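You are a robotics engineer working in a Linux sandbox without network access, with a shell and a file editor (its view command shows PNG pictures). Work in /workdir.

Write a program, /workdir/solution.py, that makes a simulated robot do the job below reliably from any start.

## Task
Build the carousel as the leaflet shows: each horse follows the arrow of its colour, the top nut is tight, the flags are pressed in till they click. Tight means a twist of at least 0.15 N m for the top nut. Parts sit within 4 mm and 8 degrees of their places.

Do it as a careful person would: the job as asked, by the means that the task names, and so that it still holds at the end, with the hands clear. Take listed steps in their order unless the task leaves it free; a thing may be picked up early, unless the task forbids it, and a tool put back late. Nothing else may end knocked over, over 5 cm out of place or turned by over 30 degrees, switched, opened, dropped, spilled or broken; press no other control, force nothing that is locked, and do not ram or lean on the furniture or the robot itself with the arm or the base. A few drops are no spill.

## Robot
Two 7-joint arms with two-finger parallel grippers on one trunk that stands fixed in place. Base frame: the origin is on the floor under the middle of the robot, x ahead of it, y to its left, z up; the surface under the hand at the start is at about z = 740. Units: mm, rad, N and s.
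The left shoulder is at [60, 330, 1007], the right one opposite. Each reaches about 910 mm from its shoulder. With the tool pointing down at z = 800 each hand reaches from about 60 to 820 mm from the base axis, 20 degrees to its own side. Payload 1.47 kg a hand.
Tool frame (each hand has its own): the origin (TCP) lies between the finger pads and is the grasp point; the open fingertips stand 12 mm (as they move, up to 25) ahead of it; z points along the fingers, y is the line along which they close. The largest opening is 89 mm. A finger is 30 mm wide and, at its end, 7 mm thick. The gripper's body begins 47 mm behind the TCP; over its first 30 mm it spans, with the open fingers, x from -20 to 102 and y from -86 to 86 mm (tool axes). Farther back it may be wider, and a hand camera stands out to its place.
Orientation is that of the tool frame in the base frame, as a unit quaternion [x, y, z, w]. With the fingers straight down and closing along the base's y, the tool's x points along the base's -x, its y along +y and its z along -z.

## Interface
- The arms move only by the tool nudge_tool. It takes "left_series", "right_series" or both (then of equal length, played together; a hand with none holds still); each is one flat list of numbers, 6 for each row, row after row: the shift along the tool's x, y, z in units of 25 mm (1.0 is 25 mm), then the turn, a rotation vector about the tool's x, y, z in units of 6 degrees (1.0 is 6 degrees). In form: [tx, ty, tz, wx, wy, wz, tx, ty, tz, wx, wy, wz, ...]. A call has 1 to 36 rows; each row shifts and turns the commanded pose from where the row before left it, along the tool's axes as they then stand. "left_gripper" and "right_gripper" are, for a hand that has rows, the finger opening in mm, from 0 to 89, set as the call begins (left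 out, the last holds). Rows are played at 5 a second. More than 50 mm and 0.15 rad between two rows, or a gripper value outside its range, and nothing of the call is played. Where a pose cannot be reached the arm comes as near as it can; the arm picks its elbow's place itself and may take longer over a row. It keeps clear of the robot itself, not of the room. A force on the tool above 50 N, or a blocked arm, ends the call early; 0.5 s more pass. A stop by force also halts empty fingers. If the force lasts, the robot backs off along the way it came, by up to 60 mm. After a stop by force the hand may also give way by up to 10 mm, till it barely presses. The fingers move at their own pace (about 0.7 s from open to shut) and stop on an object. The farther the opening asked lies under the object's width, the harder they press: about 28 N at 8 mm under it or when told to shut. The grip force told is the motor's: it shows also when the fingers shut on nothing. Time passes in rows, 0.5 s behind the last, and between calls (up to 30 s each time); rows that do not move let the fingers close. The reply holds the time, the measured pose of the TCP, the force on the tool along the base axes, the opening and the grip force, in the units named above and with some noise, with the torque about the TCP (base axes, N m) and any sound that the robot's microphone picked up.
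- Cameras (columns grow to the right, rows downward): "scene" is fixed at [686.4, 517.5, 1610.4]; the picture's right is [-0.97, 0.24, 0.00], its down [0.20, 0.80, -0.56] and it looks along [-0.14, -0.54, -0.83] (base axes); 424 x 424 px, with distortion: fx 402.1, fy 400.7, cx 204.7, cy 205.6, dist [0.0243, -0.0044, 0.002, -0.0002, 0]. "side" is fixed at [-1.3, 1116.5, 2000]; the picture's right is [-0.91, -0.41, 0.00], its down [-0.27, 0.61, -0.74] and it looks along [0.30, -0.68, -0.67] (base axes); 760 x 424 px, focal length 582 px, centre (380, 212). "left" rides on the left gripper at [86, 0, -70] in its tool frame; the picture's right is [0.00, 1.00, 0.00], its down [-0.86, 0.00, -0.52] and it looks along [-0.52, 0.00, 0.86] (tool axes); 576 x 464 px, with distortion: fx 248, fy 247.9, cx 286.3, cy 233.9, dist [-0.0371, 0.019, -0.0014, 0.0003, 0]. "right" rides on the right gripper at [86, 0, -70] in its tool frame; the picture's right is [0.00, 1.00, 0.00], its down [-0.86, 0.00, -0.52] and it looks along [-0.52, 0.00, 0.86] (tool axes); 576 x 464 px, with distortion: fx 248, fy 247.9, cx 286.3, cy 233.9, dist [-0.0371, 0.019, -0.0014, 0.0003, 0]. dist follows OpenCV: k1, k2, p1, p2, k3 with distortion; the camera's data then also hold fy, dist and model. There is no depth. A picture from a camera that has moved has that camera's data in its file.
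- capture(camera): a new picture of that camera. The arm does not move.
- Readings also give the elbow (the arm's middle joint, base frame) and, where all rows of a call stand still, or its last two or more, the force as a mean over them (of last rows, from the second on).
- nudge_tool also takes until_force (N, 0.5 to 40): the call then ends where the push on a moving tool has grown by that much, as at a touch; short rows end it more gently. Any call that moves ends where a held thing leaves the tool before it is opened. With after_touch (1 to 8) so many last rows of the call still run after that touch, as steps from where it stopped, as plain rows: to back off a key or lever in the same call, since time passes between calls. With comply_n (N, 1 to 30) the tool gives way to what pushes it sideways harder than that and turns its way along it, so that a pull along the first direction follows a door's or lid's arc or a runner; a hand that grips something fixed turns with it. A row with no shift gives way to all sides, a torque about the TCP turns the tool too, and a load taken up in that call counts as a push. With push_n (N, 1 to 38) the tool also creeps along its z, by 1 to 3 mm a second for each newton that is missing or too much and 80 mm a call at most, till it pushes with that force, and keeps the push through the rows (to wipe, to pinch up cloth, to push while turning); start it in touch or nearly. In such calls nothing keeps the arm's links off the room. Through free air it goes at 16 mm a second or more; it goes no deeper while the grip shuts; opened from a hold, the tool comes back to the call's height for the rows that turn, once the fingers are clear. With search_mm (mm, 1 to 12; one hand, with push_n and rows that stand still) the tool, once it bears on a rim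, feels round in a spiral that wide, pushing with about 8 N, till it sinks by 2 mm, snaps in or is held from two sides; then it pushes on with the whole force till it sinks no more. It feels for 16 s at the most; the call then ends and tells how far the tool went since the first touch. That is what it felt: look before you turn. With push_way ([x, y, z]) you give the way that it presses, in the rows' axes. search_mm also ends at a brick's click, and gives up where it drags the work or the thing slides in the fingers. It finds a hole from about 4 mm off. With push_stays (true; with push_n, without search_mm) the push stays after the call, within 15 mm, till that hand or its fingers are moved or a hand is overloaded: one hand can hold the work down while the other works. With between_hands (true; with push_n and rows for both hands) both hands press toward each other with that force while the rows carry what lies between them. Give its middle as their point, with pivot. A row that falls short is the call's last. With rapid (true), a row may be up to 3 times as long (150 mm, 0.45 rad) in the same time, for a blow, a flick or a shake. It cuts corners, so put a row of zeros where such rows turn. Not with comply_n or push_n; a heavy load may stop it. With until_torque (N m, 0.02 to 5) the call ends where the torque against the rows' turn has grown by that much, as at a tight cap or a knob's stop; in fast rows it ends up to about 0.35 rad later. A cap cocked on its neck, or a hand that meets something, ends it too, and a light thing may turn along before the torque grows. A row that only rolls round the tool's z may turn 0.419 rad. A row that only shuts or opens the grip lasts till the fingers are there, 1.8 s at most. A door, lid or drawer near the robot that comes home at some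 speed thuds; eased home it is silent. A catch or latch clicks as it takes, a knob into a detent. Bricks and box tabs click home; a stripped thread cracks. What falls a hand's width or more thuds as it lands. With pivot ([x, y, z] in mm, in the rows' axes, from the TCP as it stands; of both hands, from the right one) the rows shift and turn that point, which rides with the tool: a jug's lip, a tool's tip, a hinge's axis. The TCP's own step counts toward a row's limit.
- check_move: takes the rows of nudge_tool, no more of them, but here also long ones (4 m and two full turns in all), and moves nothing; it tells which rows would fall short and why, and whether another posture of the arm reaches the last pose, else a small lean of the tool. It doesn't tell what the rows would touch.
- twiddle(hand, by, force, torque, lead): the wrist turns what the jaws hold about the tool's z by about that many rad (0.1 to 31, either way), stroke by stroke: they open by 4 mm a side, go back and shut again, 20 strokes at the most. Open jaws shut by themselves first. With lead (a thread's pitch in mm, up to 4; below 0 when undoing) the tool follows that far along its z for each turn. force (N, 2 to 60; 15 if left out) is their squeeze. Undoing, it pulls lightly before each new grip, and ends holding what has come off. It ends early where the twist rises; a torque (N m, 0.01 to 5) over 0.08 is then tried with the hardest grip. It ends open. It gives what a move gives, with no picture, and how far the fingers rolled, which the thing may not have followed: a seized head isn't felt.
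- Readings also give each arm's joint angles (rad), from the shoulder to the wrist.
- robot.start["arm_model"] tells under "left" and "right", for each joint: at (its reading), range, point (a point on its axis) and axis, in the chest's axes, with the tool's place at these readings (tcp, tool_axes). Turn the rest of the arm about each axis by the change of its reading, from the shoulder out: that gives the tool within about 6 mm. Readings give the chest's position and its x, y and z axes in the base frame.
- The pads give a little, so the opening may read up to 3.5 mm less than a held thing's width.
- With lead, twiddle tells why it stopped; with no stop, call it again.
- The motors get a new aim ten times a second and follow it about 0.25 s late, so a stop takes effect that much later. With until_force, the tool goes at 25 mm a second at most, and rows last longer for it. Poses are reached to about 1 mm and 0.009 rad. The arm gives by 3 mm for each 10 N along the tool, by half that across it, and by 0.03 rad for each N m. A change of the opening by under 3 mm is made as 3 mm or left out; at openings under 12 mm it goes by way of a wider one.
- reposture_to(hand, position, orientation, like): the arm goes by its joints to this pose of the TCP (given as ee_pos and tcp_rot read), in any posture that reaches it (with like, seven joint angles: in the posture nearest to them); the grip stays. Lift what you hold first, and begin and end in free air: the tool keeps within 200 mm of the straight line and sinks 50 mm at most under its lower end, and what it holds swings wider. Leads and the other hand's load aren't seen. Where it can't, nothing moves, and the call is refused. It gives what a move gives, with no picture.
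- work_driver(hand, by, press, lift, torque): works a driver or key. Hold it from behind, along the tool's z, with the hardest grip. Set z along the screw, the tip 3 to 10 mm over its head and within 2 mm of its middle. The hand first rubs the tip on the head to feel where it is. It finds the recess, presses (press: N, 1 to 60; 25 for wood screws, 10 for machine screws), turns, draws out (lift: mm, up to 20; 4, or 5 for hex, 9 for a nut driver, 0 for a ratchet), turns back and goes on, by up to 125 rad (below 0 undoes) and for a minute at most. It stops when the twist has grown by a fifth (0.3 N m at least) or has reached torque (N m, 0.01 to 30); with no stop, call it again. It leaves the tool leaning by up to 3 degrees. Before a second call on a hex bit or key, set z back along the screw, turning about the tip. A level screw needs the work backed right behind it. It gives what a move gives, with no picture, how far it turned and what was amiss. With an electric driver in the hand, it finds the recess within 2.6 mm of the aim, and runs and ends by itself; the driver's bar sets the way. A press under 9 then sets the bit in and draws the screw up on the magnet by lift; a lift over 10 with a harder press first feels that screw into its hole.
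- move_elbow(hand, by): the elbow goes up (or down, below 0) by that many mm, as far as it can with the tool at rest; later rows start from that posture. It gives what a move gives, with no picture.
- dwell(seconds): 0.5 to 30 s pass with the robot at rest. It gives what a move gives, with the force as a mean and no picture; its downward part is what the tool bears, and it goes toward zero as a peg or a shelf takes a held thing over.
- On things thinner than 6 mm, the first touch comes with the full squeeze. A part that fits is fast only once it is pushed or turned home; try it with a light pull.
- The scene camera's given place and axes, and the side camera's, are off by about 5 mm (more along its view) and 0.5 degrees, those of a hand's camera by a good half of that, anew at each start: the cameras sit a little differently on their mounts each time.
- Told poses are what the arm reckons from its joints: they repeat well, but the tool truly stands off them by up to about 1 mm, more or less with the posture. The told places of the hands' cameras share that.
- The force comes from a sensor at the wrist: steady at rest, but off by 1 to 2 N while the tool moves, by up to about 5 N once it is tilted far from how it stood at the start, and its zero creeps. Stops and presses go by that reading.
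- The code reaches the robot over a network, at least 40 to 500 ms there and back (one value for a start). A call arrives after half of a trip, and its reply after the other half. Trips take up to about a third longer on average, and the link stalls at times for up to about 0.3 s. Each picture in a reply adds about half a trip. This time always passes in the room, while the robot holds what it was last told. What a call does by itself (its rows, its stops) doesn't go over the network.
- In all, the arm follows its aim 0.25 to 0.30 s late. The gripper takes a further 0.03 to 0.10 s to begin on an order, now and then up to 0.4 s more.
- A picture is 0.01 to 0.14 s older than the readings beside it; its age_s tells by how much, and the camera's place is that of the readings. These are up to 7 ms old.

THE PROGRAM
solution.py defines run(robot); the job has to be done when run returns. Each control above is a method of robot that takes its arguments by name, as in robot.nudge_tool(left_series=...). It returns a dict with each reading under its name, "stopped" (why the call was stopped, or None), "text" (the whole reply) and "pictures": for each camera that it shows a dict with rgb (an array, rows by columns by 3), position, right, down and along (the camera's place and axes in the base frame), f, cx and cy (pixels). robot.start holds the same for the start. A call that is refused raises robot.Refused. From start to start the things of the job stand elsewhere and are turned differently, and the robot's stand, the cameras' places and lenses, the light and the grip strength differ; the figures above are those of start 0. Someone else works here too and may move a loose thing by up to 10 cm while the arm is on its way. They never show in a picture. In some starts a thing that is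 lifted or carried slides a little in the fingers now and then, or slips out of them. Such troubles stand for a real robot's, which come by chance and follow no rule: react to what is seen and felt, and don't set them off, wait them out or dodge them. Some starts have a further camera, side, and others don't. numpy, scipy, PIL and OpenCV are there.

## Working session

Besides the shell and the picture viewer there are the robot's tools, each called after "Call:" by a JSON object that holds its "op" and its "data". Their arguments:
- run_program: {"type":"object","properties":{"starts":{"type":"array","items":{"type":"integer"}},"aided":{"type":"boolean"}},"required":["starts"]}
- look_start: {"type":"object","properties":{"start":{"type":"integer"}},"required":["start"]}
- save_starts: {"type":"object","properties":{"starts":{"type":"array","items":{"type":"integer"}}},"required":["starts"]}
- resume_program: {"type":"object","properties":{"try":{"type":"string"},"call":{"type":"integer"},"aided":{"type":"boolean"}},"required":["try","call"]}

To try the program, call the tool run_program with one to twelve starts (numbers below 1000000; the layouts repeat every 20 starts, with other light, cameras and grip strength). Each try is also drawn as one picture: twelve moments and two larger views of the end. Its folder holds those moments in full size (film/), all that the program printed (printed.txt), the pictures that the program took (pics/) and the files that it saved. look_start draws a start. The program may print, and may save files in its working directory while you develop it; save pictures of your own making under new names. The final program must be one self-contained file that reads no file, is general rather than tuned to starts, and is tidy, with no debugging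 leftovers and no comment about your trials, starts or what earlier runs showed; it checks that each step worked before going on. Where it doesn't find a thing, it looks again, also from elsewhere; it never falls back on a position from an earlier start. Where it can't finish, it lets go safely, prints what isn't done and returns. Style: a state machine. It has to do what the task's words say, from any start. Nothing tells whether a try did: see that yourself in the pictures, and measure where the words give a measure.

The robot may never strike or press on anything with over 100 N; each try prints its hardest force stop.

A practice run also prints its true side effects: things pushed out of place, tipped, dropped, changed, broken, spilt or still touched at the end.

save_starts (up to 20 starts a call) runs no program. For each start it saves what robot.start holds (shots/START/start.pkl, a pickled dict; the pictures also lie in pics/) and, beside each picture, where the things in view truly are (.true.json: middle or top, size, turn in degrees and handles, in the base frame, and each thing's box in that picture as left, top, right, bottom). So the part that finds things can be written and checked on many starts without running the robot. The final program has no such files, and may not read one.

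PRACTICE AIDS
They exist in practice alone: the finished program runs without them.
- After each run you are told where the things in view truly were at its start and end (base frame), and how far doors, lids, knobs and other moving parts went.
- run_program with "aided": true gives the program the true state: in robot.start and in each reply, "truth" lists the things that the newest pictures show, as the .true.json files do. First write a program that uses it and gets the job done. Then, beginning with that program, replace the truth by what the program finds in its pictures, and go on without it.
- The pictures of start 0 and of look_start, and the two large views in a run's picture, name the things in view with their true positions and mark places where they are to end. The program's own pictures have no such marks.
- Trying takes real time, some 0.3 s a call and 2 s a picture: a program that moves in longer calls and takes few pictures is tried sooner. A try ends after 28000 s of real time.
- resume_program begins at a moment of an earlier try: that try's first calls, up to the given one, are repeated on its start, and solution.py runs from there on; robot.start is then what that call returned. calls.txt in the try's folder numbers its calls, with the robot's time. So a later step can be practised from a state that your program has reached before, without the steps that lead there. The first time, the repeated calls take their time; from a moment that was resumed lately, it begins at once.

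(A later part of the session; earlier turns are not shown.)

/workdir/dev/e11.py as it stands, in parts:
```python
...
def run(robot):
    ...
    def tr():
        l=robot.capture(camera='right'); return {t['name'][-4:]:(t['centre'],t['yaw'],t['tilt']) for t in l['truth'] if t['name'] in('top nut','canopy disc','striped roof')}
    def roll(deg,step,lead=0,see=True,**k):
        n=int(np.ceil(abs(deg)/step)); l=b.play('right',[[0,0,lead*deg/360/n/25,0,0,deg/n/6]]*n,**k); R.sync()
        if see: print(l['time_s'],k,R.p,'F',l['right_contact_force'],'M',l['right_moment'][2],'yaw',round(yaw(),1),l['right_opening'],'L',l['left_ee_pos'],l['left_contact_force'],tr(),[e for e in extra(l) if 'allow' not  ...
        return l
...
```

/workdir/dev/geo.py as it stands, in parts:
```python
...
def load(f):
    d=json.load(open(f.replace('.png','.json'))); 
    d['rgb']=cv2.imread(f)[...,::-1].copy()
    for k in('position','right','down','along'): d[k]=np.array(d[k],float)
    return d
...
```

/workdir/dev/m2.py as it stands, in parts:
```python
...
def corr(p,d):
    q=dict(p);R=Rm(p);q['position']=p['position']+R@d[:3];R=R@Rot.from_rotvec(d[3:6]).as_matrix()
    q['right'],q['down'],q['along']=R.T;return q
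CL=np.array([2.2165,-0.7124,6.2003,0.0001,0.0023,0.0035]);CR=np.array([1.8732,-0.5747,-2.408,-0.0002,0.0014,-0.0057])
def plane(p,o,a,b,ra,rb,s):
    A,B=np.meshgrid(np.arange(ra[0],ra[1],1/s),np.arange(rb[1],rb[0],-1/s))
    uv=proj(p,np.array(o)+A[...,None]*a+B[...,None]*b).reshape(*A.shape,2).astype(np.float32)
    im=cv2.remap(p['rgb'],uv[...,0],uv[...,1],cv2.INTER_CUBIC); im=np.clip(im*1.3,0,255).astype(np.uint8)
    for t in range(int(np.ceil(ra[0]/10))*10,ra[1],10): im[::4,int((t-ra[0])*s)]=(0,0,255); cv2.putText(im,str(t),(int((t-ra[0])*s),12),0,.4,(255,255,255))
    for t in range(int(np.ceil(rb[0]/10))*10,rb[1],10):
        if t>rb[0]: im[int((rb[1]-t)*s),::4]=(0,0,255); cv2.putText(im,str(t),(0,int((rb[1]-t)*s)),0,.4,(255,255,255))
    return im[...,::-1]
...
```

View /workdir/v/a.png

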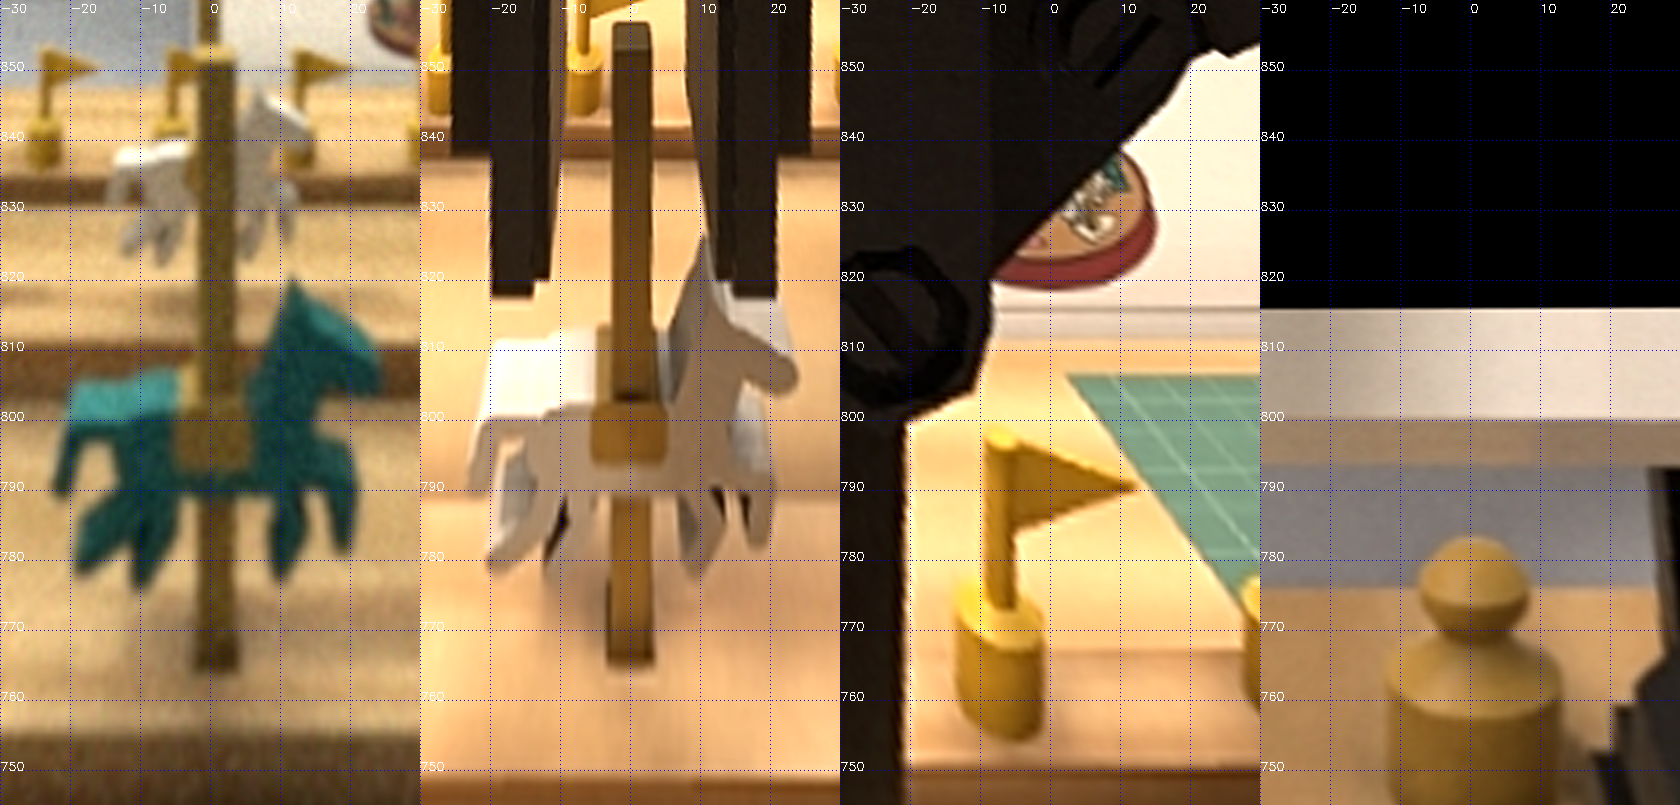

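```bash
cd /workdir; cat > dev/m3.py <<'E'
import sys; sys.path.insert(0,'dev')
from m2 import *
Y=np.array([0,1.,0]);Z=np.array([0,0,1.]);X=np.array([1.,0,0])
P=lambda f:corr(load(f),CR if 'right' in f else CL)
T=[plane(P('runs/007_start12/pics/063_right.png'),(662.6,-186.3,769),-Y,X,(-85,85),(-85,85),5),
 plane(P('runs/006_start12/pics/059_right.png'),(597.6,18.7,768),-Y,X,(-85,85),(-85,85),5)]
T2=[plane(P('runs/007_start12/pics/082_right.png'),(502.6,-166.3,751),-Y,X,(-85,85),(-85,85),5),
 plane(P('runs/007_start12/pics/082_right.png'),(502.6,-166.3,0),X,Z,(-85,85),(690,860),5)]
cv2.imwrite('v/a.png',np.vstack([np.hstack(T),np.hstack(T2)]))
E
python3 dev/m3.py
```

```text
(no output)
```

View /workdir/v/a.png

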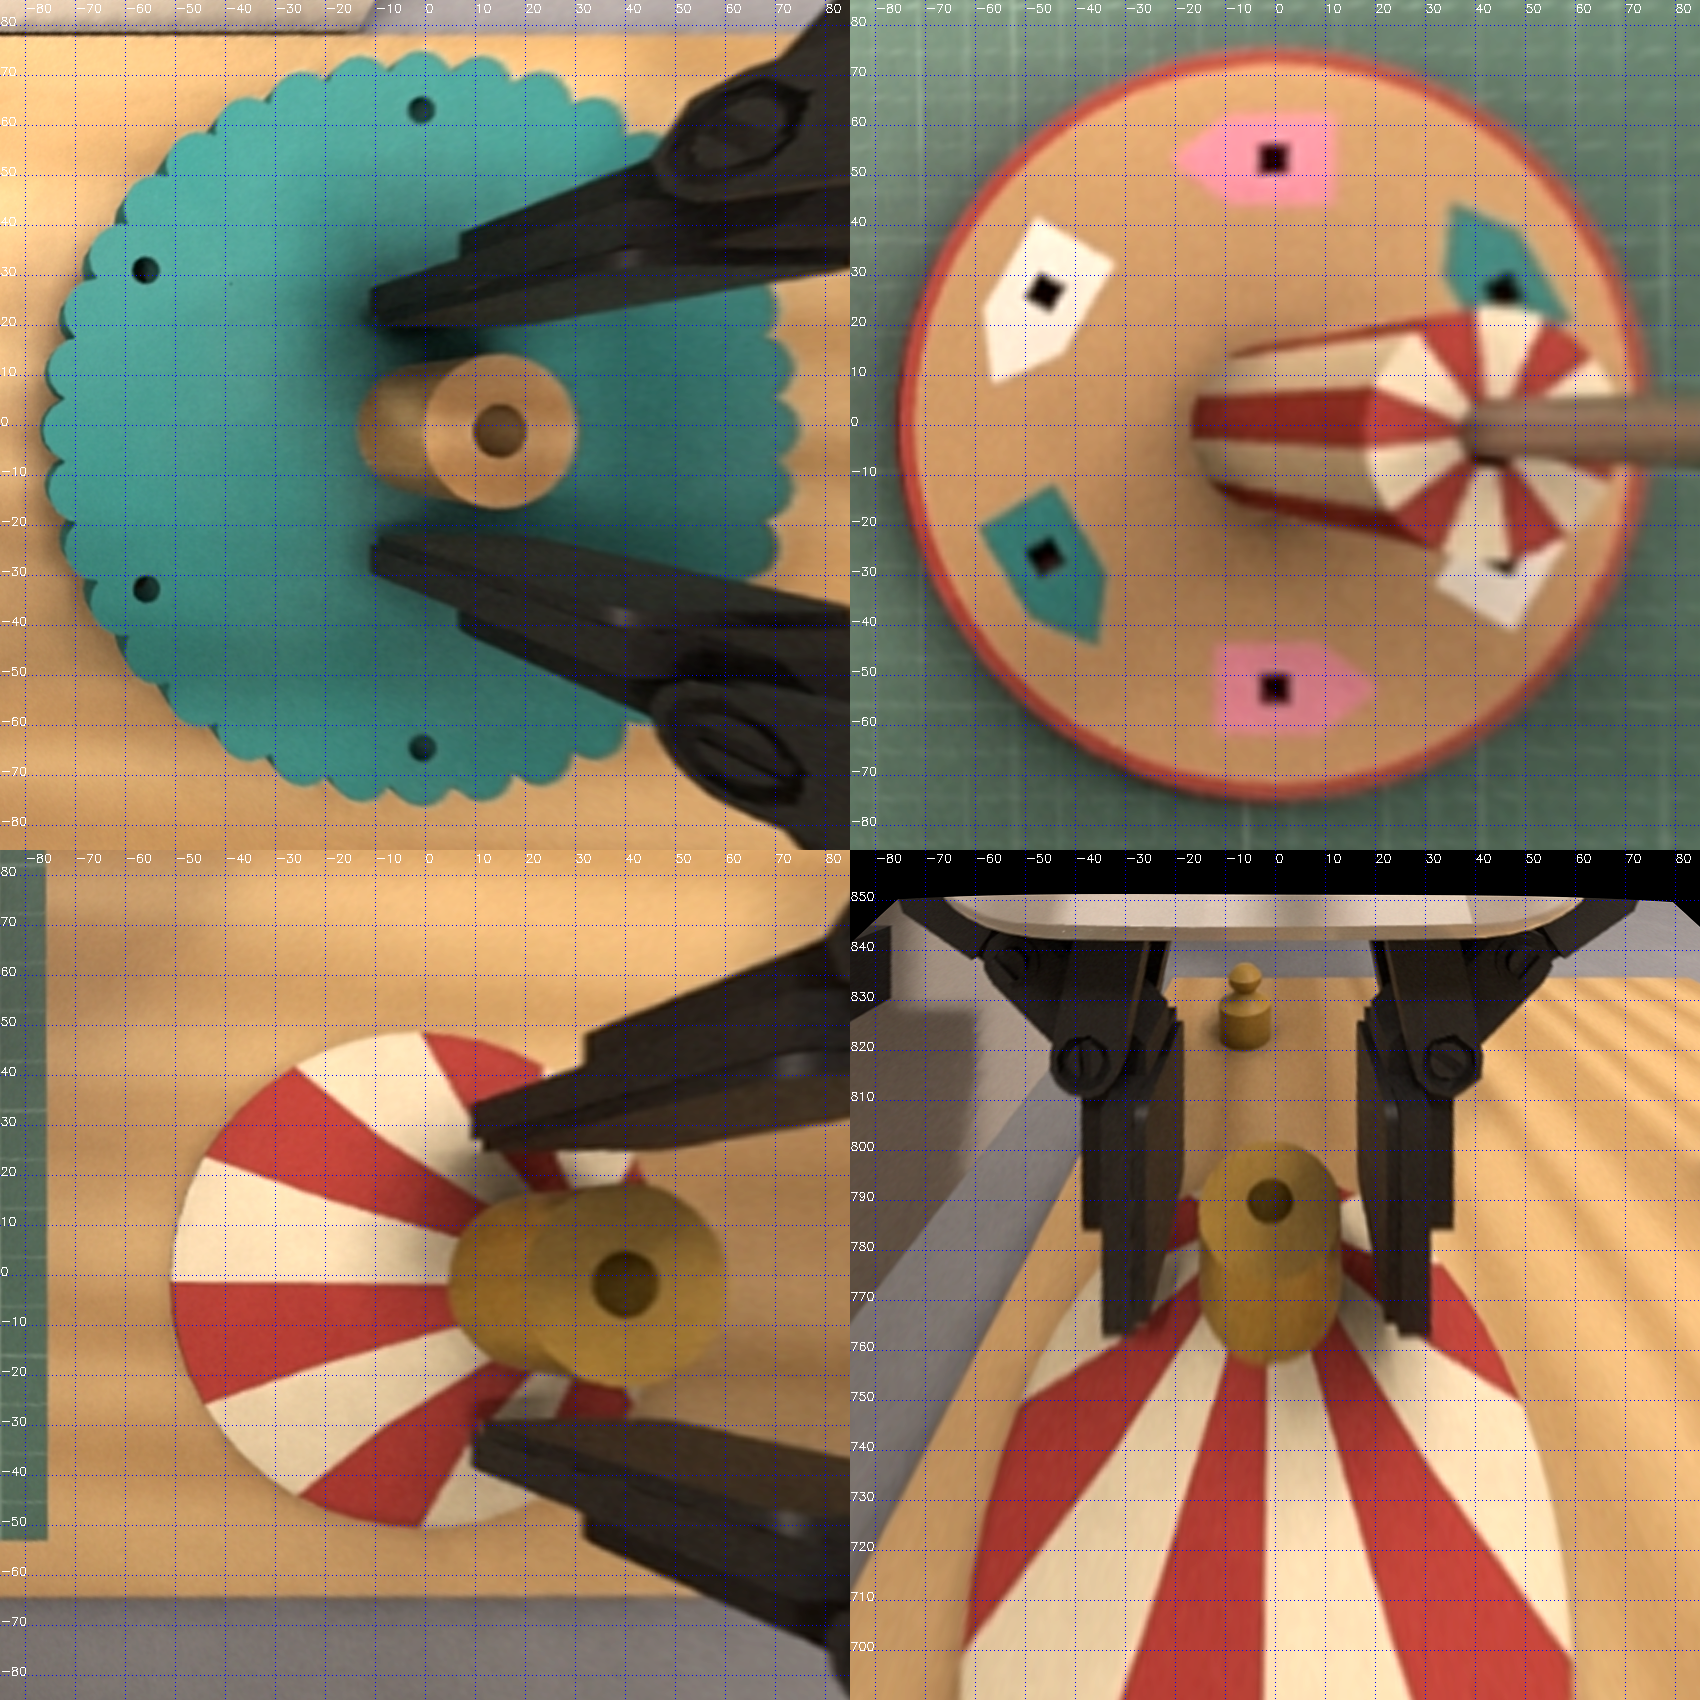

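```bash
cd /workdir; mkdir -p src; cat > src/a_vision.py <<'E'
"""Builds the toy carousel: column, six horses, canopy disc, roof, top nut, six flags.

Lengths are in mm, angles in degrees, forces in N. A pose is a 4 x 4 matrix in the base frame.
"""
import cv2
import numpy as np
from scipy.optimize import least_squares
from scipy.spatial.transform import Rotation

TABLE = 740.0
UP = np.array([0.0, 0.0, 1.0])


# ---------------------------------------------------------------- geometry

def frame(origin=(0, 0, 0), yaw=0.0):
    pose = np.eye(4)
    pose[:3, :3] = Rotation.from_euler("z", yaw, degrees=True).as_matrix()
    pose[:3, 3] = origin
    return pose


def turned(vector):
    """A pure turn, given as a rotation vector in degrees."""
    pose = np.eye(4)
    pose[:3, :3] = Rotation.from_rotvec(np.radians(vector)).as_matrix()
    return pose


def shifted(pose, shift, turn=(0, 0, 0)):
    """The pose shifted, and turned about its own origin, along the base axes."""
    moved = turned(turn) @ pose
    moved[:3, 3] = pose[:3, 3] + shift
    return moved


def apply(pose, points):
    return np.asarray(points, float) @ pose[:3, :3].T + pose[:3, 3]


def yaw_of(pose):
    return float(np.degrees(np.arctan2(pose[1, 0] - pose[0, 1], pose[0, 0] + pose[1, 1])))


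def lean_of(pose):
    return float(np.degrees(np.arccos(np.clip(abs(pose[2, 2]), 0, 1))))


def wrap(angle, period=360.0):
    return (angle + period / 2) % period - period / 2


def bearing(vector):
    return float(np.degrees(np.arctan2(vector[1], vector[0])))


def apart(a, b):
    """The level distance between two poses or points."""
    a, b = (np.asarray(c)[:2, 3] if np.ndim(c) == 2 else np.asarray(c)[:2] for c in (a, b))
    return float(np.linalg.norm(a - b))


def polar(radius, angle, z=0.0):
    radius, angle, z = np.broadcast_arrays(radius, np.radians(angle), z)
    return np.stack([radius * np.cos(angle), radius * np.sin(angle), z], -1).astype(float)


def line(a, b, count):
    return np.linspace(np.asarray(a, float), np.asarray(b, float), count)


def ramp(value, low, high):
    return np.clip((value - low) / (high - low), 0, 1)


# ---------------------------------------------------------------- pictures

WOOD = np.array([0.22, -0.42])


def chroma(rgb):
    """log(red / green) and log(blue / green): the colour without its brightness."""
    logs = np.log(cv2.GaussianBlur(rgb, (0, 0), 0.7) + 4)
    return logs[..., [0, 2]] - logs[..., [1]]


def colour_cast(picture):
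    """How far the commonest wood colour of a picture lies from its neutral value."""
    rgb = picture["rgb"].astype(np.float32)
    colours = chroma(rgb)[rgb.max(2) > 90]
    mode = WOOD
    for width in (0.25, 0.15, 0.1, 0.08):
        near = colours[np.linalg.norm(colours - mode, axis=1) < width]
        if len(near) > 500:
            mode = np.median(near, axis=0)
    return mode - WOOD


class View:
    """A picture with its camera, corrected by the camera's true seat on its mount."""

    def __init__(self, picture, mount, cast):
        self.rgb = picture["rgb"].astype(np.float32)
        self.focal = np.array([picture["f"], picture.get("fy", picture["f"])])
        self.middle = np.array([picture["cx"], picture["cy"]])
        self.dist = np.array(picture.get("dist", np.zeros(5)), float)
        self.told = np.eye(4)
        self.told[:3] = np.stack([picture[k] for k in ("right", "down", "along", "position")], 1)
        self.remount(mount)
        self.maps = self._colour_maps(cast)

    def remount(self, mount):
        self.camera = self.told @ frame(mount[:3]) @ turned(mount[3:])
        self.eye = self.camera[:3, 3]

    def _colour_maps(self, cast):
        u, v = np.moveaxis(chroma(self.rgb) - cast.astype(np.float32), 2, 0)
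        light = cv2.GaussianBlur(self.rgb.max(2), (0, 0), 0.7)
        light /= np.percentile(light, 90)
        lit = ramp(light, 0.12, 0.22)
        rough = cv2.medianBlur(self.rgb.astype(np.uint8), 21).astype(np.float32)
        contrast = np.linalg.norm(self.rgb - rough, axis=2) / (np.linalg.norm(rough, axis=2) + 20)
        maps = {
            "teal": ramp(u, -0.30, -0.52) * ramp(light, 0.06, 0.12),
            "mat": ramp(u, 0.0, -0.12) * ramp(u, -0.50, -0.36) * lit,
            "white": ramp(v, -0.38, -0.24) * ramp(u, -0.14, -0.04) * ramp(u, 0.36, 0.24)
            * ramp(light, 0.28, 0.42),
            "pink": ramp(v, -0.22, -0.08) * ramp(u, 0.25, 0.38) * ramp(u, 0.88, 0.72) * lit,
            "red": ramp(u, 0.45, 0.75) * ramp(v, 0.02, -0.08) * ramp(v, -0.7, -0.5) * lit,
            "wood": ramp(v, -0.26, -0.34) * ramp(v, -0.78, -0.62) * ramp(u, 0.0, 0.1)
            * ramp(u, 0.55, 0.42) * lit,
            "gold": ramp(v + 0.6 * (u - 0.25), -0.56, -0.74) * ramp(u, -0.05, 0.1) * lit,
            "yellow": ramp(v, -0.7, -1.05) * lit,
            "dark": ramp(light, 0.36, 0.2) * ramp(np.hypot(u, v), 0.5, 0.35),
            "spot": ramp(contrast, 0.05, 0.25) * ramp(rough[..., 1] / (rough[..., 0] + 4), 1.2, 1.5),
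        }
        maps["stripe"] = np.maximum(maps["red"], maps["white"])
        return {name: image.astype(np.float32) for name, image in maps.items()}

    def project(self, points):
        local = (np.asarray(points, float) - self.eye) @ self.camera[:3, :3]
        depth = np.maximum(local[..., 2], 1e-3)
        x, y = np.clip(local[..., 0] / depth, -3, 3), np.clip(local[..., 1] / depth, -3, 3)
        k1, k2, p1, p2, k3 = self.dist
        r2 = x * x + y * y
        gain = 1 + r2 * (k1 + r2 * (k2 + r2 * k3))
        bent = np.stack([x * gain + 2 * p1 * x * y + p2 * (r2 + 2 * x * x),
                         y * gain + 2 * p2 * x * y + p1 * (r2 + 2 * y * y)], -1)
        return bent * self.focal + self.middle

    @staticmethod
    def sample(image, pixels):
        flat = pixels.reshape(-1, 2).astype(np.float32)
        padded = np.pad(flat, ((0, -len(flat) % 1024), (0, 0))).reshape(-1, 1024, 2)
        values = cv2.remap(image, padded, None, cv2.INTER_LINEAR)
        values = values.reshape(-1, *image.shape[2:])[:len(flat)]
        return values.reshape(*pixels.shape[:-1], *image.shape[2:])

    def shows(self, colour, points):
        """How much each point is seen in that colour, from 0 to 1."""
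        return self.sample(self.maps[colour], self.project(points))

    def edges(self, curve, colour, reach):
        """Finds the colour step next to each point of a curve.

        Gives the points that have one, the step's pixel, its normal and its strength."""
        pixels = self.project(curve)
        along = np.gradient(pixels, axis=0)
        along /= np.linalg.norm(along, axis=1, keepdims=True) + 1e-9
        normal = along[:, ::-1] * [1, -1]
        offsets = np.arange(-reach - 2, reach + 2.01, 0.5)
        across = pixels[:, None] + offsets[:, None] * normal[:, None]
        profile = sum(self.sample(self.rgb, across + s * along[:, None]) for s in (-0.8, 0, 0.8))
        step = profile[:, 4:] - profile[:, :-4] + profile[:, 3:-1] - profile[:, 1:-3]
        slope, offsets = np.linalg.norm(step, axis=2) / 6, offsets[2:-2]
        peaks = (slope[:, 1:-1] >= slope[:, :-2]) & (slope[:, 1:-1] >= slope[:, 2:])
        favour = np.exp(-0.5 * (offsets[1:-1] / reach) ** 2)
        best = np.argmax(slope[:, 1:-1] * peaks * favour, axis=1)
        index = np.arange(len(pixels))
        before, top, after = (slope[index, best + k] for k in range(3))
        offset = offsets[best + 1] + 0.25 * (after - before) / np.maximum(2 * top - before - after, 1e-6)
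        found = pixels + np.clip(offset, -reach - 1, reach + 1)[:, None] * normal
        sides = found[:, None] + np.array([-2.2, 2.2])[:, None] * normal[:, None]
        good = peaks[index, best] & (top > 5)
        good &= self.sample(self.maps[colour], sides).max(1) > 0.3
        if colour != "dark":
            good &= self.sample(self.maps["dark"], sides).max(1) < 0.5
        good &= np.all((found > 4) & (found < np.array(self.rgb.shape[1::-1]) - 5), axis=1)
        return curve[good], found[good], normal[good], np.minimum(top[good] / 25, 1)


# ---------------------------------------------------------------- the kit

def lathe(profile, count, rings=4):
    """Points and outward normals of a turned surface; the profile runs from below upward."""
    points, normals = [], []
    angles = (np.arange(count) + 0.5) * 360 / count
    for (r0, z0), (r1, z1) in zip(profile, profile[1:]):
        for share in (np.arange(rings) + 0.5) / rings:
            points.append(polar(r0 + (r1 - r0) * share, angles, z0 + (z1 - z0) * share))
            normals.append(polar(z1 - z0, angles, r0 - r1) / np.hypot(z1 - z0, r0 - r1))
    return np.concatenate(points), np.concatenate(normals)


def flat(points):
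    points = np.asarray(points, float).reshape(-1, 3)
    return points, np.tile(UP, (len(points), 1))


def filled(corners, pitch):
    """Grid points inside a polygon."""
    corners = np.array(corners, np.float32)
    axes = [np.arange(low + pitch / 2, high, pitch) for low, high in zip(corners.min(0), corners.max(0))]
    return np.array([(a, b) for a in axes[0] for b in axes[1]
                     if cv2.pointPolygonTest(corners, (float(a), float(b)), False) > 0])


def both_sides(corners, half_width, pitch):
    """The two faces of an upright plate with that outline in x and z."""
    x, z = filled(corners, pitch).T
    points = [np.stack([x, np.full_like(x, side * half_width), z], 1) for side in (-1, 1)]
    normals = [np.tile([0.0, side, 0.0], (len(x), 1)) for side in (-1, 1)]
    return np.concatenate(points), np.concatenate(normals)


def striped(points, normals, red_at):
    red = np.cos(6 * (np.arctan2(points[:, 1], points[:, 0]) - np.radians(red_at))) > 0
    return [("red", points[red], normals[red]), ("white", points[~red], normals[~red])]


def arc(radius, z, middle, half, pitch=1.5):
    count = max(4, int(np.radians(2 * half) * radius / pitch))
    return polar(radius, middle + np.linspace(-half, half, count), z)


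def drum(eye, radius, low, high, colour, pitch=1.5):
    """The near lower rim and the two sides of an upright cylinder, as seen from the eye."""
    toward = bearing(eye)
    half = np.degrees(np.arccos(min(radius / max(np.hypot(*eye[:2]), 1e-6), 0.95)))
    count = max(3, int((high - low) / pitch / 2))
    sides = [(colour, polar(radius, toward + s * half, np.linspace(low + 1.5, high - 1.5, count)))
             for s in (-1, 1)]
    return [(colour, arc(radius, low, toward, half, pitch))] + sides


class Part:
    """A part's shape about its axis, with the origin at its lower end.

    cloud: (colour, points, normals) of its surface; core: the same, whichever way it is turned;
    outline(eye): (colour, curve) of the edges that an eye at that place sees."""
    period = 360.0
    rest = 0.0

    def outline(self, eye):
        raise NotImplementedError


class Base(Part):
    """The origin is the middle of the platform; x points at a pink arrow."""
    name, period = "base", 180.0
    HEIGHT, RADIUS, RING, ROD = 19.0, 75.0, 53.0, 151.0
    ARROW = [(-9, -12.5), (9, -12.5), (9, 8), (0, 20), (-9, 8)]
    COLOURS = ("pink", "white", "teal")

    def __init__(self):
        rim = [("red", *flat(arc(73.5, 0, 0, 175, 12)))]
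        inside = polar(np.array([[40], [53], [67]]), np.arange(34, 360, 60))
        self.core = rim + [("wood", *flat(arc(67, 0, 0, 170, 25)))]
        self.cloud = rim + [("wood", *flat(inside))]
        paint = np.array([(x, y, 0) for x, y in filled(self.ARROW, 3) if max(abs(x), abs(y)) > 4])
        for index, colour in enumerate(self.COLOURS):
            points = [apply(self.socket(60 * index + half), paint) for half in (0, 180)]
            self.cloud.append((colour, *flat(points)))

    def socket(self, angle):
        return frame(polar(self.RING, angle), angle)

    def hole(self, angle):
        return [("dark", apply(self.socket(angle) @ frame(yaw=side), line((3.2, -1.2, 0), (3.2, 1.2, 0), 3)))
                for side in (0, 90, 180, 270)]

    def outline(self, eye):
        curves = [("red", arc(71.8, 0, 0, 179, 4))]
        corners = np.pad(np.array(self.ARROW, float), ((0, 0), (0, 1)))
        for index in range(6):
            curves += self.hole(60 * index)
            for a, b in zip(corners, np.roll(corners, 1, 0)):
                side = apply(self.socket(60 * index), line(a, b, 7)[1:-1])
                curves.append((self.COLOURS[index % 3], side))
        return curves


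class Column(Part):
    name, period = "column", 60.0
    height, width = 88.0, 34.0

    def __init__(self):
        surface = lathe([(17, 0), (17, 88), (6, 88)], 48, 6)
        self.cloud = striped(*surface, 15)
        self.core = [("stripe", *lathe([(17, 0), (17, 88), (6, 88)], 9, 3))]

    def outline(self, eye):
        toward = bearing(eye)
        seams = [("red", polar(17, angle, np.linspace(5, 83, 12))) for angle in range(0, 360, 30)
                 if abs(wrap(angle - toward)) < 50]
        return drum(eye, 17, 0, 88, "stripe") + seams + [("stripe", arc(17, 88, toward + 180, 90))]


class Disc(Part):
    name, period, rest = "canopy disc", 60.0, 12.0
    height, width = 23.0, 26.0
    THICK, RING = 8.0, 64.0

    def __init__(self):
        rim = [("teal", *flat(arc(72, 8, 0, 178, 6)))]
        self.core = [("teal", *flat(arc(r, 8, 0, 165, 30))) for r in (57, 69)]
        self.cloud = rim + [("spot", *flat(polar(self.RING, np.arange(0, 360, 60), 8)))]

    def hole(self, angle):
        return [("teal", polar(self.RING, angle, 8) + arc(2.65, 0, 0, 168, 1))]

    def outline(self, eye):
        toward = bearing(eye)
        curves = [("teal", arc(13, 8, toward, 70)), ("teal", arc(13, 23, toward + 180, 70))]
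        return curves + [curve for angle in range(0, 360, 60) for curve in self.hole(angle)]


class Roof(Part):
    name, period = "roof", 60.0
    height, width = 42.0, 28.0

    def __init__(self):
        hub = [("gold", *lathe([(14, 28), (14, 42), (6, 42)], 12, 2))]
        self.cloud = striped(*lathe([(50, 1), (14, 28)], 48, 5), 45) + hub
        self.core = [("stripe", *lathe([(50, 1), (20, 24)], 11, 2))] + hub

    def outline(self, eye):
        toward = bearing(eye)
        seams = [("red", line(polar(46, angle, 4), polar(18, angle, 25), 8))
                 for angle in range(0, 360, 30) if abs(wrap(angle - toward)) < 100]
        return seams + [("stripe", arc(50, 0.5, toward, 110, 2)), ("gold", arc(14, 28, toward, 70))]


class Nut(Part):
    name, period = "top nut", 0.0
    height, width = 34.0, 25.0

    def __init__(self):
        profile = [(12.5, 0), (12.5, 15), (5, 20), (7.5, 26), (5, 32), (0, 34)]
        self.cloud = [("gold", *lathe(profile[:2], 24, 5)), ("gold", *lathe(profile[1:], 16, 2))]
        self.core = [("gold", *lathe(profile, 6, 1))]

    def outline(self, eye):
        middle = np.array([0, 0, 26.3])
        ray = (eye - middle) / np.linalg.norm(eye - middle)
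        across = polar(1, bearing(eye) + 90)
        x, y, _ = arc(7.5, 0, 90, 80, 1).T
        ball = middle + x[:, None] * across + y[:, None] * np.cross(ray, across)
        return drum(eye, 12.5, 0, 15, "gold", 1) + [("gold", ball)]


class Horse(Part):
    """x is the way that the horse looks."""
    height, width = 102.0, 6.0
    BODY = [(-23, 41), (-21, 50.5), (-6, 51.5), (-6, 44), (5.5, 44), (5.5, 54), (11, 69), (16, 64.5),
            (23.5, 55), (21, 54), (14, 55), (14, 49), (19.5, 45), (19.5, 32), (17, 32), (16, 41),
            (13, 41), (12, 33), (9, 28), (7.5, 41), (-6, 41), (-7, 34), (-10.5, 27), (-12.5, 34),
            (-19, 29), (-19.5, 34), (-14, 41), (-15, 48), (-19.5, 48), (-20.5, 40)]

    def __init__(self, colour):
        self.colour, self.name = colour, colour + " horse"
        back = [(x, y, z) for x, z in ((-19, 51), (-15, 51), (-11, 51.5), (-7.5, 51.5), (13, 67),
                                       (16, 64), (19, 61), (22, 57)) for y in (-3, 0, 3)]
        pole = [(x, y, z) for x in (-2.3, 2.3) for y in (-2.3, 2.3) for z in range(62, 103, 5)]
        body = [np.concatenate(pair) for pair in zip(both_sides(self.BODY, 4, 2), flat(back))]
        self.cloud = [(colour, *body), ("gold", *flat(pole))]
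        self.core = [("gold", *flat(line((0, 0, 54), (0, 0, 99), 8)))]

    def outline(self, eye):
        side = np.sign(eye[1])
        curves = [("gold", line((-1.5, 3 * side, 0), (1.5, 3 * side, 0), 5))]
        for x in (-3, 3):
            y = 3 * side * (-1 if eye[0] * x > 9 else 1)
            curves += [("gold", line((x, y, 3), (x, y, 24), 9)), ("gold", line((x, y, 72), (x, y, 99), 9))]
        return curves


class Flag(Part):
    """x is the way that the pennant points."""
    name, rest = "flag", 3.0
    height, width = 45.0, 4.0
    PEG, COLLAR = 8.0, 20.0

    def __init__(self):
        collar = ("yellow", *lathe([(6, 8), (6, 20), (2, 20)], 12, 3))
        mast = ("yellow", *flat(line((0, 0, 24), (0, 0, 44), 6)))
        pennant = ("yellow", *both_sides([(2, 32), (20, 38.5), (2, 45)], 0.6, 1.5))
        self.core = [collar, mast]
        self.cloud = [collar, mast, pennant]

    def outline(self, eye):
        return drum(eye, 6, 8, 20, "yellow", 0.8)


BASE, COLUMN, DISC, ROOF, NUT, FLAG = Base(), Column(), Disc(), Roof(), Nut(), Flag()
HORSES = {colour: Horse(colour) for colour in Base.COLOURS}


# ---------------------------------------------------------------- finding parts

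def likeness(view, cloud, pose, shifts):
    """How well the picture shows the cloud at that pose, for each of the shifts; 0 to 1."""
    scores = []
    for colour, points, normals in cloud:
        points = apply(pose, points)
        rays = view.eye - points - shifts.mean(0)
        facing = np.sum(normals @ pose[:3, :3].T * rays, 1) / np.linalg.norm(rays, axis=1)
        weight = np.maximum(facing, 0.01)[facing > -0.05]
        seen = view.shows(colour, points[facing > -0.05] + shifts[:, None])
        scores.append(seen @ weight / max(weight.sum(), 1e-6))
    return np.exp(np.mean(np.log(np.array(scores) + 0.05), axis=0)) / 1.05


def score(view, cloud, pose):
    return float(likeness(view, cloud, pose, np.zeros((1, 3)))[0])


def grid(reach, count):
    steps = np.linspace(-reach, reach, count)
    return np.array([(x, y, 0) for x in steps for y in steps])


def climb(view, part, pose, reach, swing):
    """The best likeness within that reach and swing of a pose, and the pose that has it."""
    swing = min(swing, part.period / 2)
    while True:
        shifts = grid(reach, 7)
        turns = np.linspace(-swing, swing, 2 * int(max(2, swing / min(15, 1 + part.period / 15))) + 1)
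        turns = turns if swing else [0.0]
        scores = np.array([likeness(view, part.cloud, shifted(pose, 0, turn * UP), shifts) for turn in turns])
        scores -= 1e-3 * np.linalg.norm(shifts, axis=1) / reach
        turn, shift = np.unravel_index(np.argmax(scores), scores.shape)
        pose = shifted(pose, shifts[shift], turns[turn] * UP)
        if reach < 1:
            return float(scores.max()), pose
        reach, swing = reach * 0.45, min(swing * 0.5, 1.5 * (turns[-1] - turns[0]) / len(turns))


def search(view, part, spots, most=8):
    """The likeliest poses of an upright part among the spots, best first, with their scores."""
    scores = np.concatenate([likeness(view, part.core, np.eye(4), chunk)
                             for chunk in np.array_split(spots, len(spots) // 400 + 1)])
    found = []
    while len(found) < most and scores.max() > 0.3:
        spot = spots[np.argmax(scores)]
        scores[np.linalg.norm(spots - spot, axis=1) < 22] = 0
        found.append(climb(view, part, frame(spot), 6, 180))
    return sorted(found, key=lambda item: -item[0])


def matches(view, outline, pose, reach):
    """Pairs the points of an outline with the edges that the picture shows next to them."""
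    inverse = np.linalg.inv(pose)
    curves = outline(apply(inverse, view.eye))
    found = [view.edges(apply(pose, curve), colour, reach) for colour, curve in curves]
    points, pixels, normals, weights = (np.concatenate(column) for column in zip(*found))
    return apply(inverse, points), pixels, normals, weights


def misfit(view, pose, points, pixels, normals, weights):
    return np.sum((view.project(apply(pose, points)) - pixels) * normals, axis=1) * weights


def fit(view, outline, pose, doubt, prior=None):
    """Fits a pose to the picture's edges. doubt is how far it may lie from the prior, as three
    shifts and three turns along the base axes. Gives the pose and the count of edges that agree."""
    prior = pose if prior is None else prior
    doubt = np.maximum(np.array(doubt, float), 1e-3)
    turn = Rotation.from_matrix(pose[:3, :3] @ prior[:3, :3].T).as_rotvec(degrees=True)
    change = np.r_[pose[:3, 3] - prior[:3, 3], turn]
    agreeing = 0
    for reach in (3.0, 2.0, 1.5):
        pairs = matches(view, outline, pose, reach)
        if len(pairs[0]) < 6:
            return pose, 0
        for _ in range(5):
            errors = misfit(view, pose, *pairs)
            trials = change + 0.01 * np.eye(6)
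            slopes = np.stack([misfit(view, shifted(prior, t[:3], t[3:]), *pairs) - errors
                               for t in trials], 1) / 0.01
            trust = 4 / (1 + (errors / (0.25 * reach)) ** 2)
            normal = slopes.T @ (trust[:, None] * slopes) + np.diag(doubt ** -2)
            change = change - np.linalg.solve(normal, slopes.T @ (trust * errors) + change / doubt ** 2)
            pose = shifted(prior, change[:3], change[3:])
        agreeing = int(np.sum(np.abs(misfit(view, pose, *pairs)) < 0.6 * pairs[3]))
    return pose, agreeing


def calibrate(views, poses):
    """From several views of the base: the camera's seat, the base's pose and the error in pixels."""
    pairs = [matches(view, BASE.outline, pose, 1.5) for view, pose in zip(views, poses)]

    def errors(values):
        for view in views:
            view.remount(values[:6])
        pose = frame(values[6:9], values[9])
        edges = [misfit(view, pose, *pair) for view, pair in zip(views, pairs)]
        return np.concatenate(edges + [values[:3] / 10, values[3:6]])

    guess = np.r_[np.zeros(6), np.mean([pose[:3, 3] for pose in poses], 0), yaw_of(poses[0])]
    guess = least_squares(errors, guess).x
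    result = least_squares(errors, guess, loss="cauchy", f_scale=0.3)
    return result.x[:6], frame(result.x[6:9], result.x[9]), float(np.median(np.abs(errors(result.x))))
E
cat > dev/vt.py <<'E'
import sys,json,time,glob,re,os
exec(open('/workdir/src/a_vision.py').read())
np.set_printoptions(precision=2,suppress=True,linewidth=200)
def load(f):
    d=json.load(open(f.replace('.png','.json'))); d['rgb']=cv2.imread(f)[...,::-1].copy(); return d
def V(f,mount=np.zeros(6),cast=None):
    p=load(f); return View(p,np.array(mount),colour_cast(p) if cast is None else cast)
def show(v,items,scale=4,box=None,pad=20):
    allp=np.concatenate([v.project(apply(pose,c)) for o,pose in items for _,c in o(apply(np.linalg.inv(pose),v.eye))])
    x0,y0=np.maximum(allp.min(0)-pad,0).astype(int); x1,y1=np.minimum(allp.max(0)+pad,[576,464]).astype(int)
    if box: 
        scale=box/max(x1-x0,y1-y0)
    im=cv2.resize(np.clip(v.rgb[y0:y1,x0:x1]*1.2,0,255).astype(np.uint8),None,fx=scale,fy=scale,interpolation=cv2.INTER_CUBIC)
    T=lambda p:tuple(np.round(((p-[x0,y0]+.5)*scale-.5)*8).astype(int))
    for o,pose in items:
        for _,c in o(apply(np.linalg.inv(pose),v.eye)):
            for p in v.project(apply(pose,c)): cv2.circle(im,T(p),8,(0,0,255),-1,cv2.LINE_AA,3)
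        for p in matches(v,o,pose,1.5)[1]: cv2.circle(im,T(p),6,(0,255,0),-1,cv2.LINE_AA,3)
    return im[::-1,::-1,::-1].copy()
def sheet(ims,cols,out='/workdir/v/a.png'):
    H=max(i.shape[0] for i in ims);W=max(i.shape[1] for i in ims)
    ims=[cv2.copyMakeBorder(i,0,H-i.shape[0],0,W-i.shape[1],0) for i in ims]
    while len(ims)%cols: ims.append(ims[0]*0)
    cv2.imwrite(out,np.vstack([np.hstack(ims[r:r+cols]) for r in range(0,len(ims),cols)]))
def classes(v):
    C=dict(teal=(0,200,200),mat=(0,90,0),white=(255,255,255),pink=(255,120,200),red=(255,0,0),wood=(110,80,50),gold=(200,140,0),yellow=(55,115,0),dark=(0,0,140))
    return np.clip(sum(v.maps[k][...,None]*np.array(c) for k,c in C.items()),0,255).astype(np.uint8)[::-1,::-1,::-1].copy()
def P(p): return f'{p[:3,3]} yaw {yaw_of(p):.1f} lean {np.degrees(p[:2,2])}'
E
cat > dev/t1.py <<'E'
exec(open('dev/vt.py').read())
fs=[f'shots/{i}/pics/000_left.png' for i in (0,13,14,16)]+['runs/006_start12/pics/066_left.png','runs/007_start12/pics/115_right.png','runs/002_start0/pics/016_left.png','runs/002_start0/pics/022_right.png','runs/006_start12/pics/076_left.png']
for f in fs: print(colour_cast(load(f)))
sheet([classes(V(f)) for f in fs],3)
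E
python3 dev/t1.py
```

```text
[-0.03  0.11]
[-0.02  0.09]
[-0.09  0.1 ]
[-0.    0.08]
[0.05 0.02]
[0.03 0.03]
[-0.02  0.04]
[0.02 0.02]
[0.06 0.03]
```

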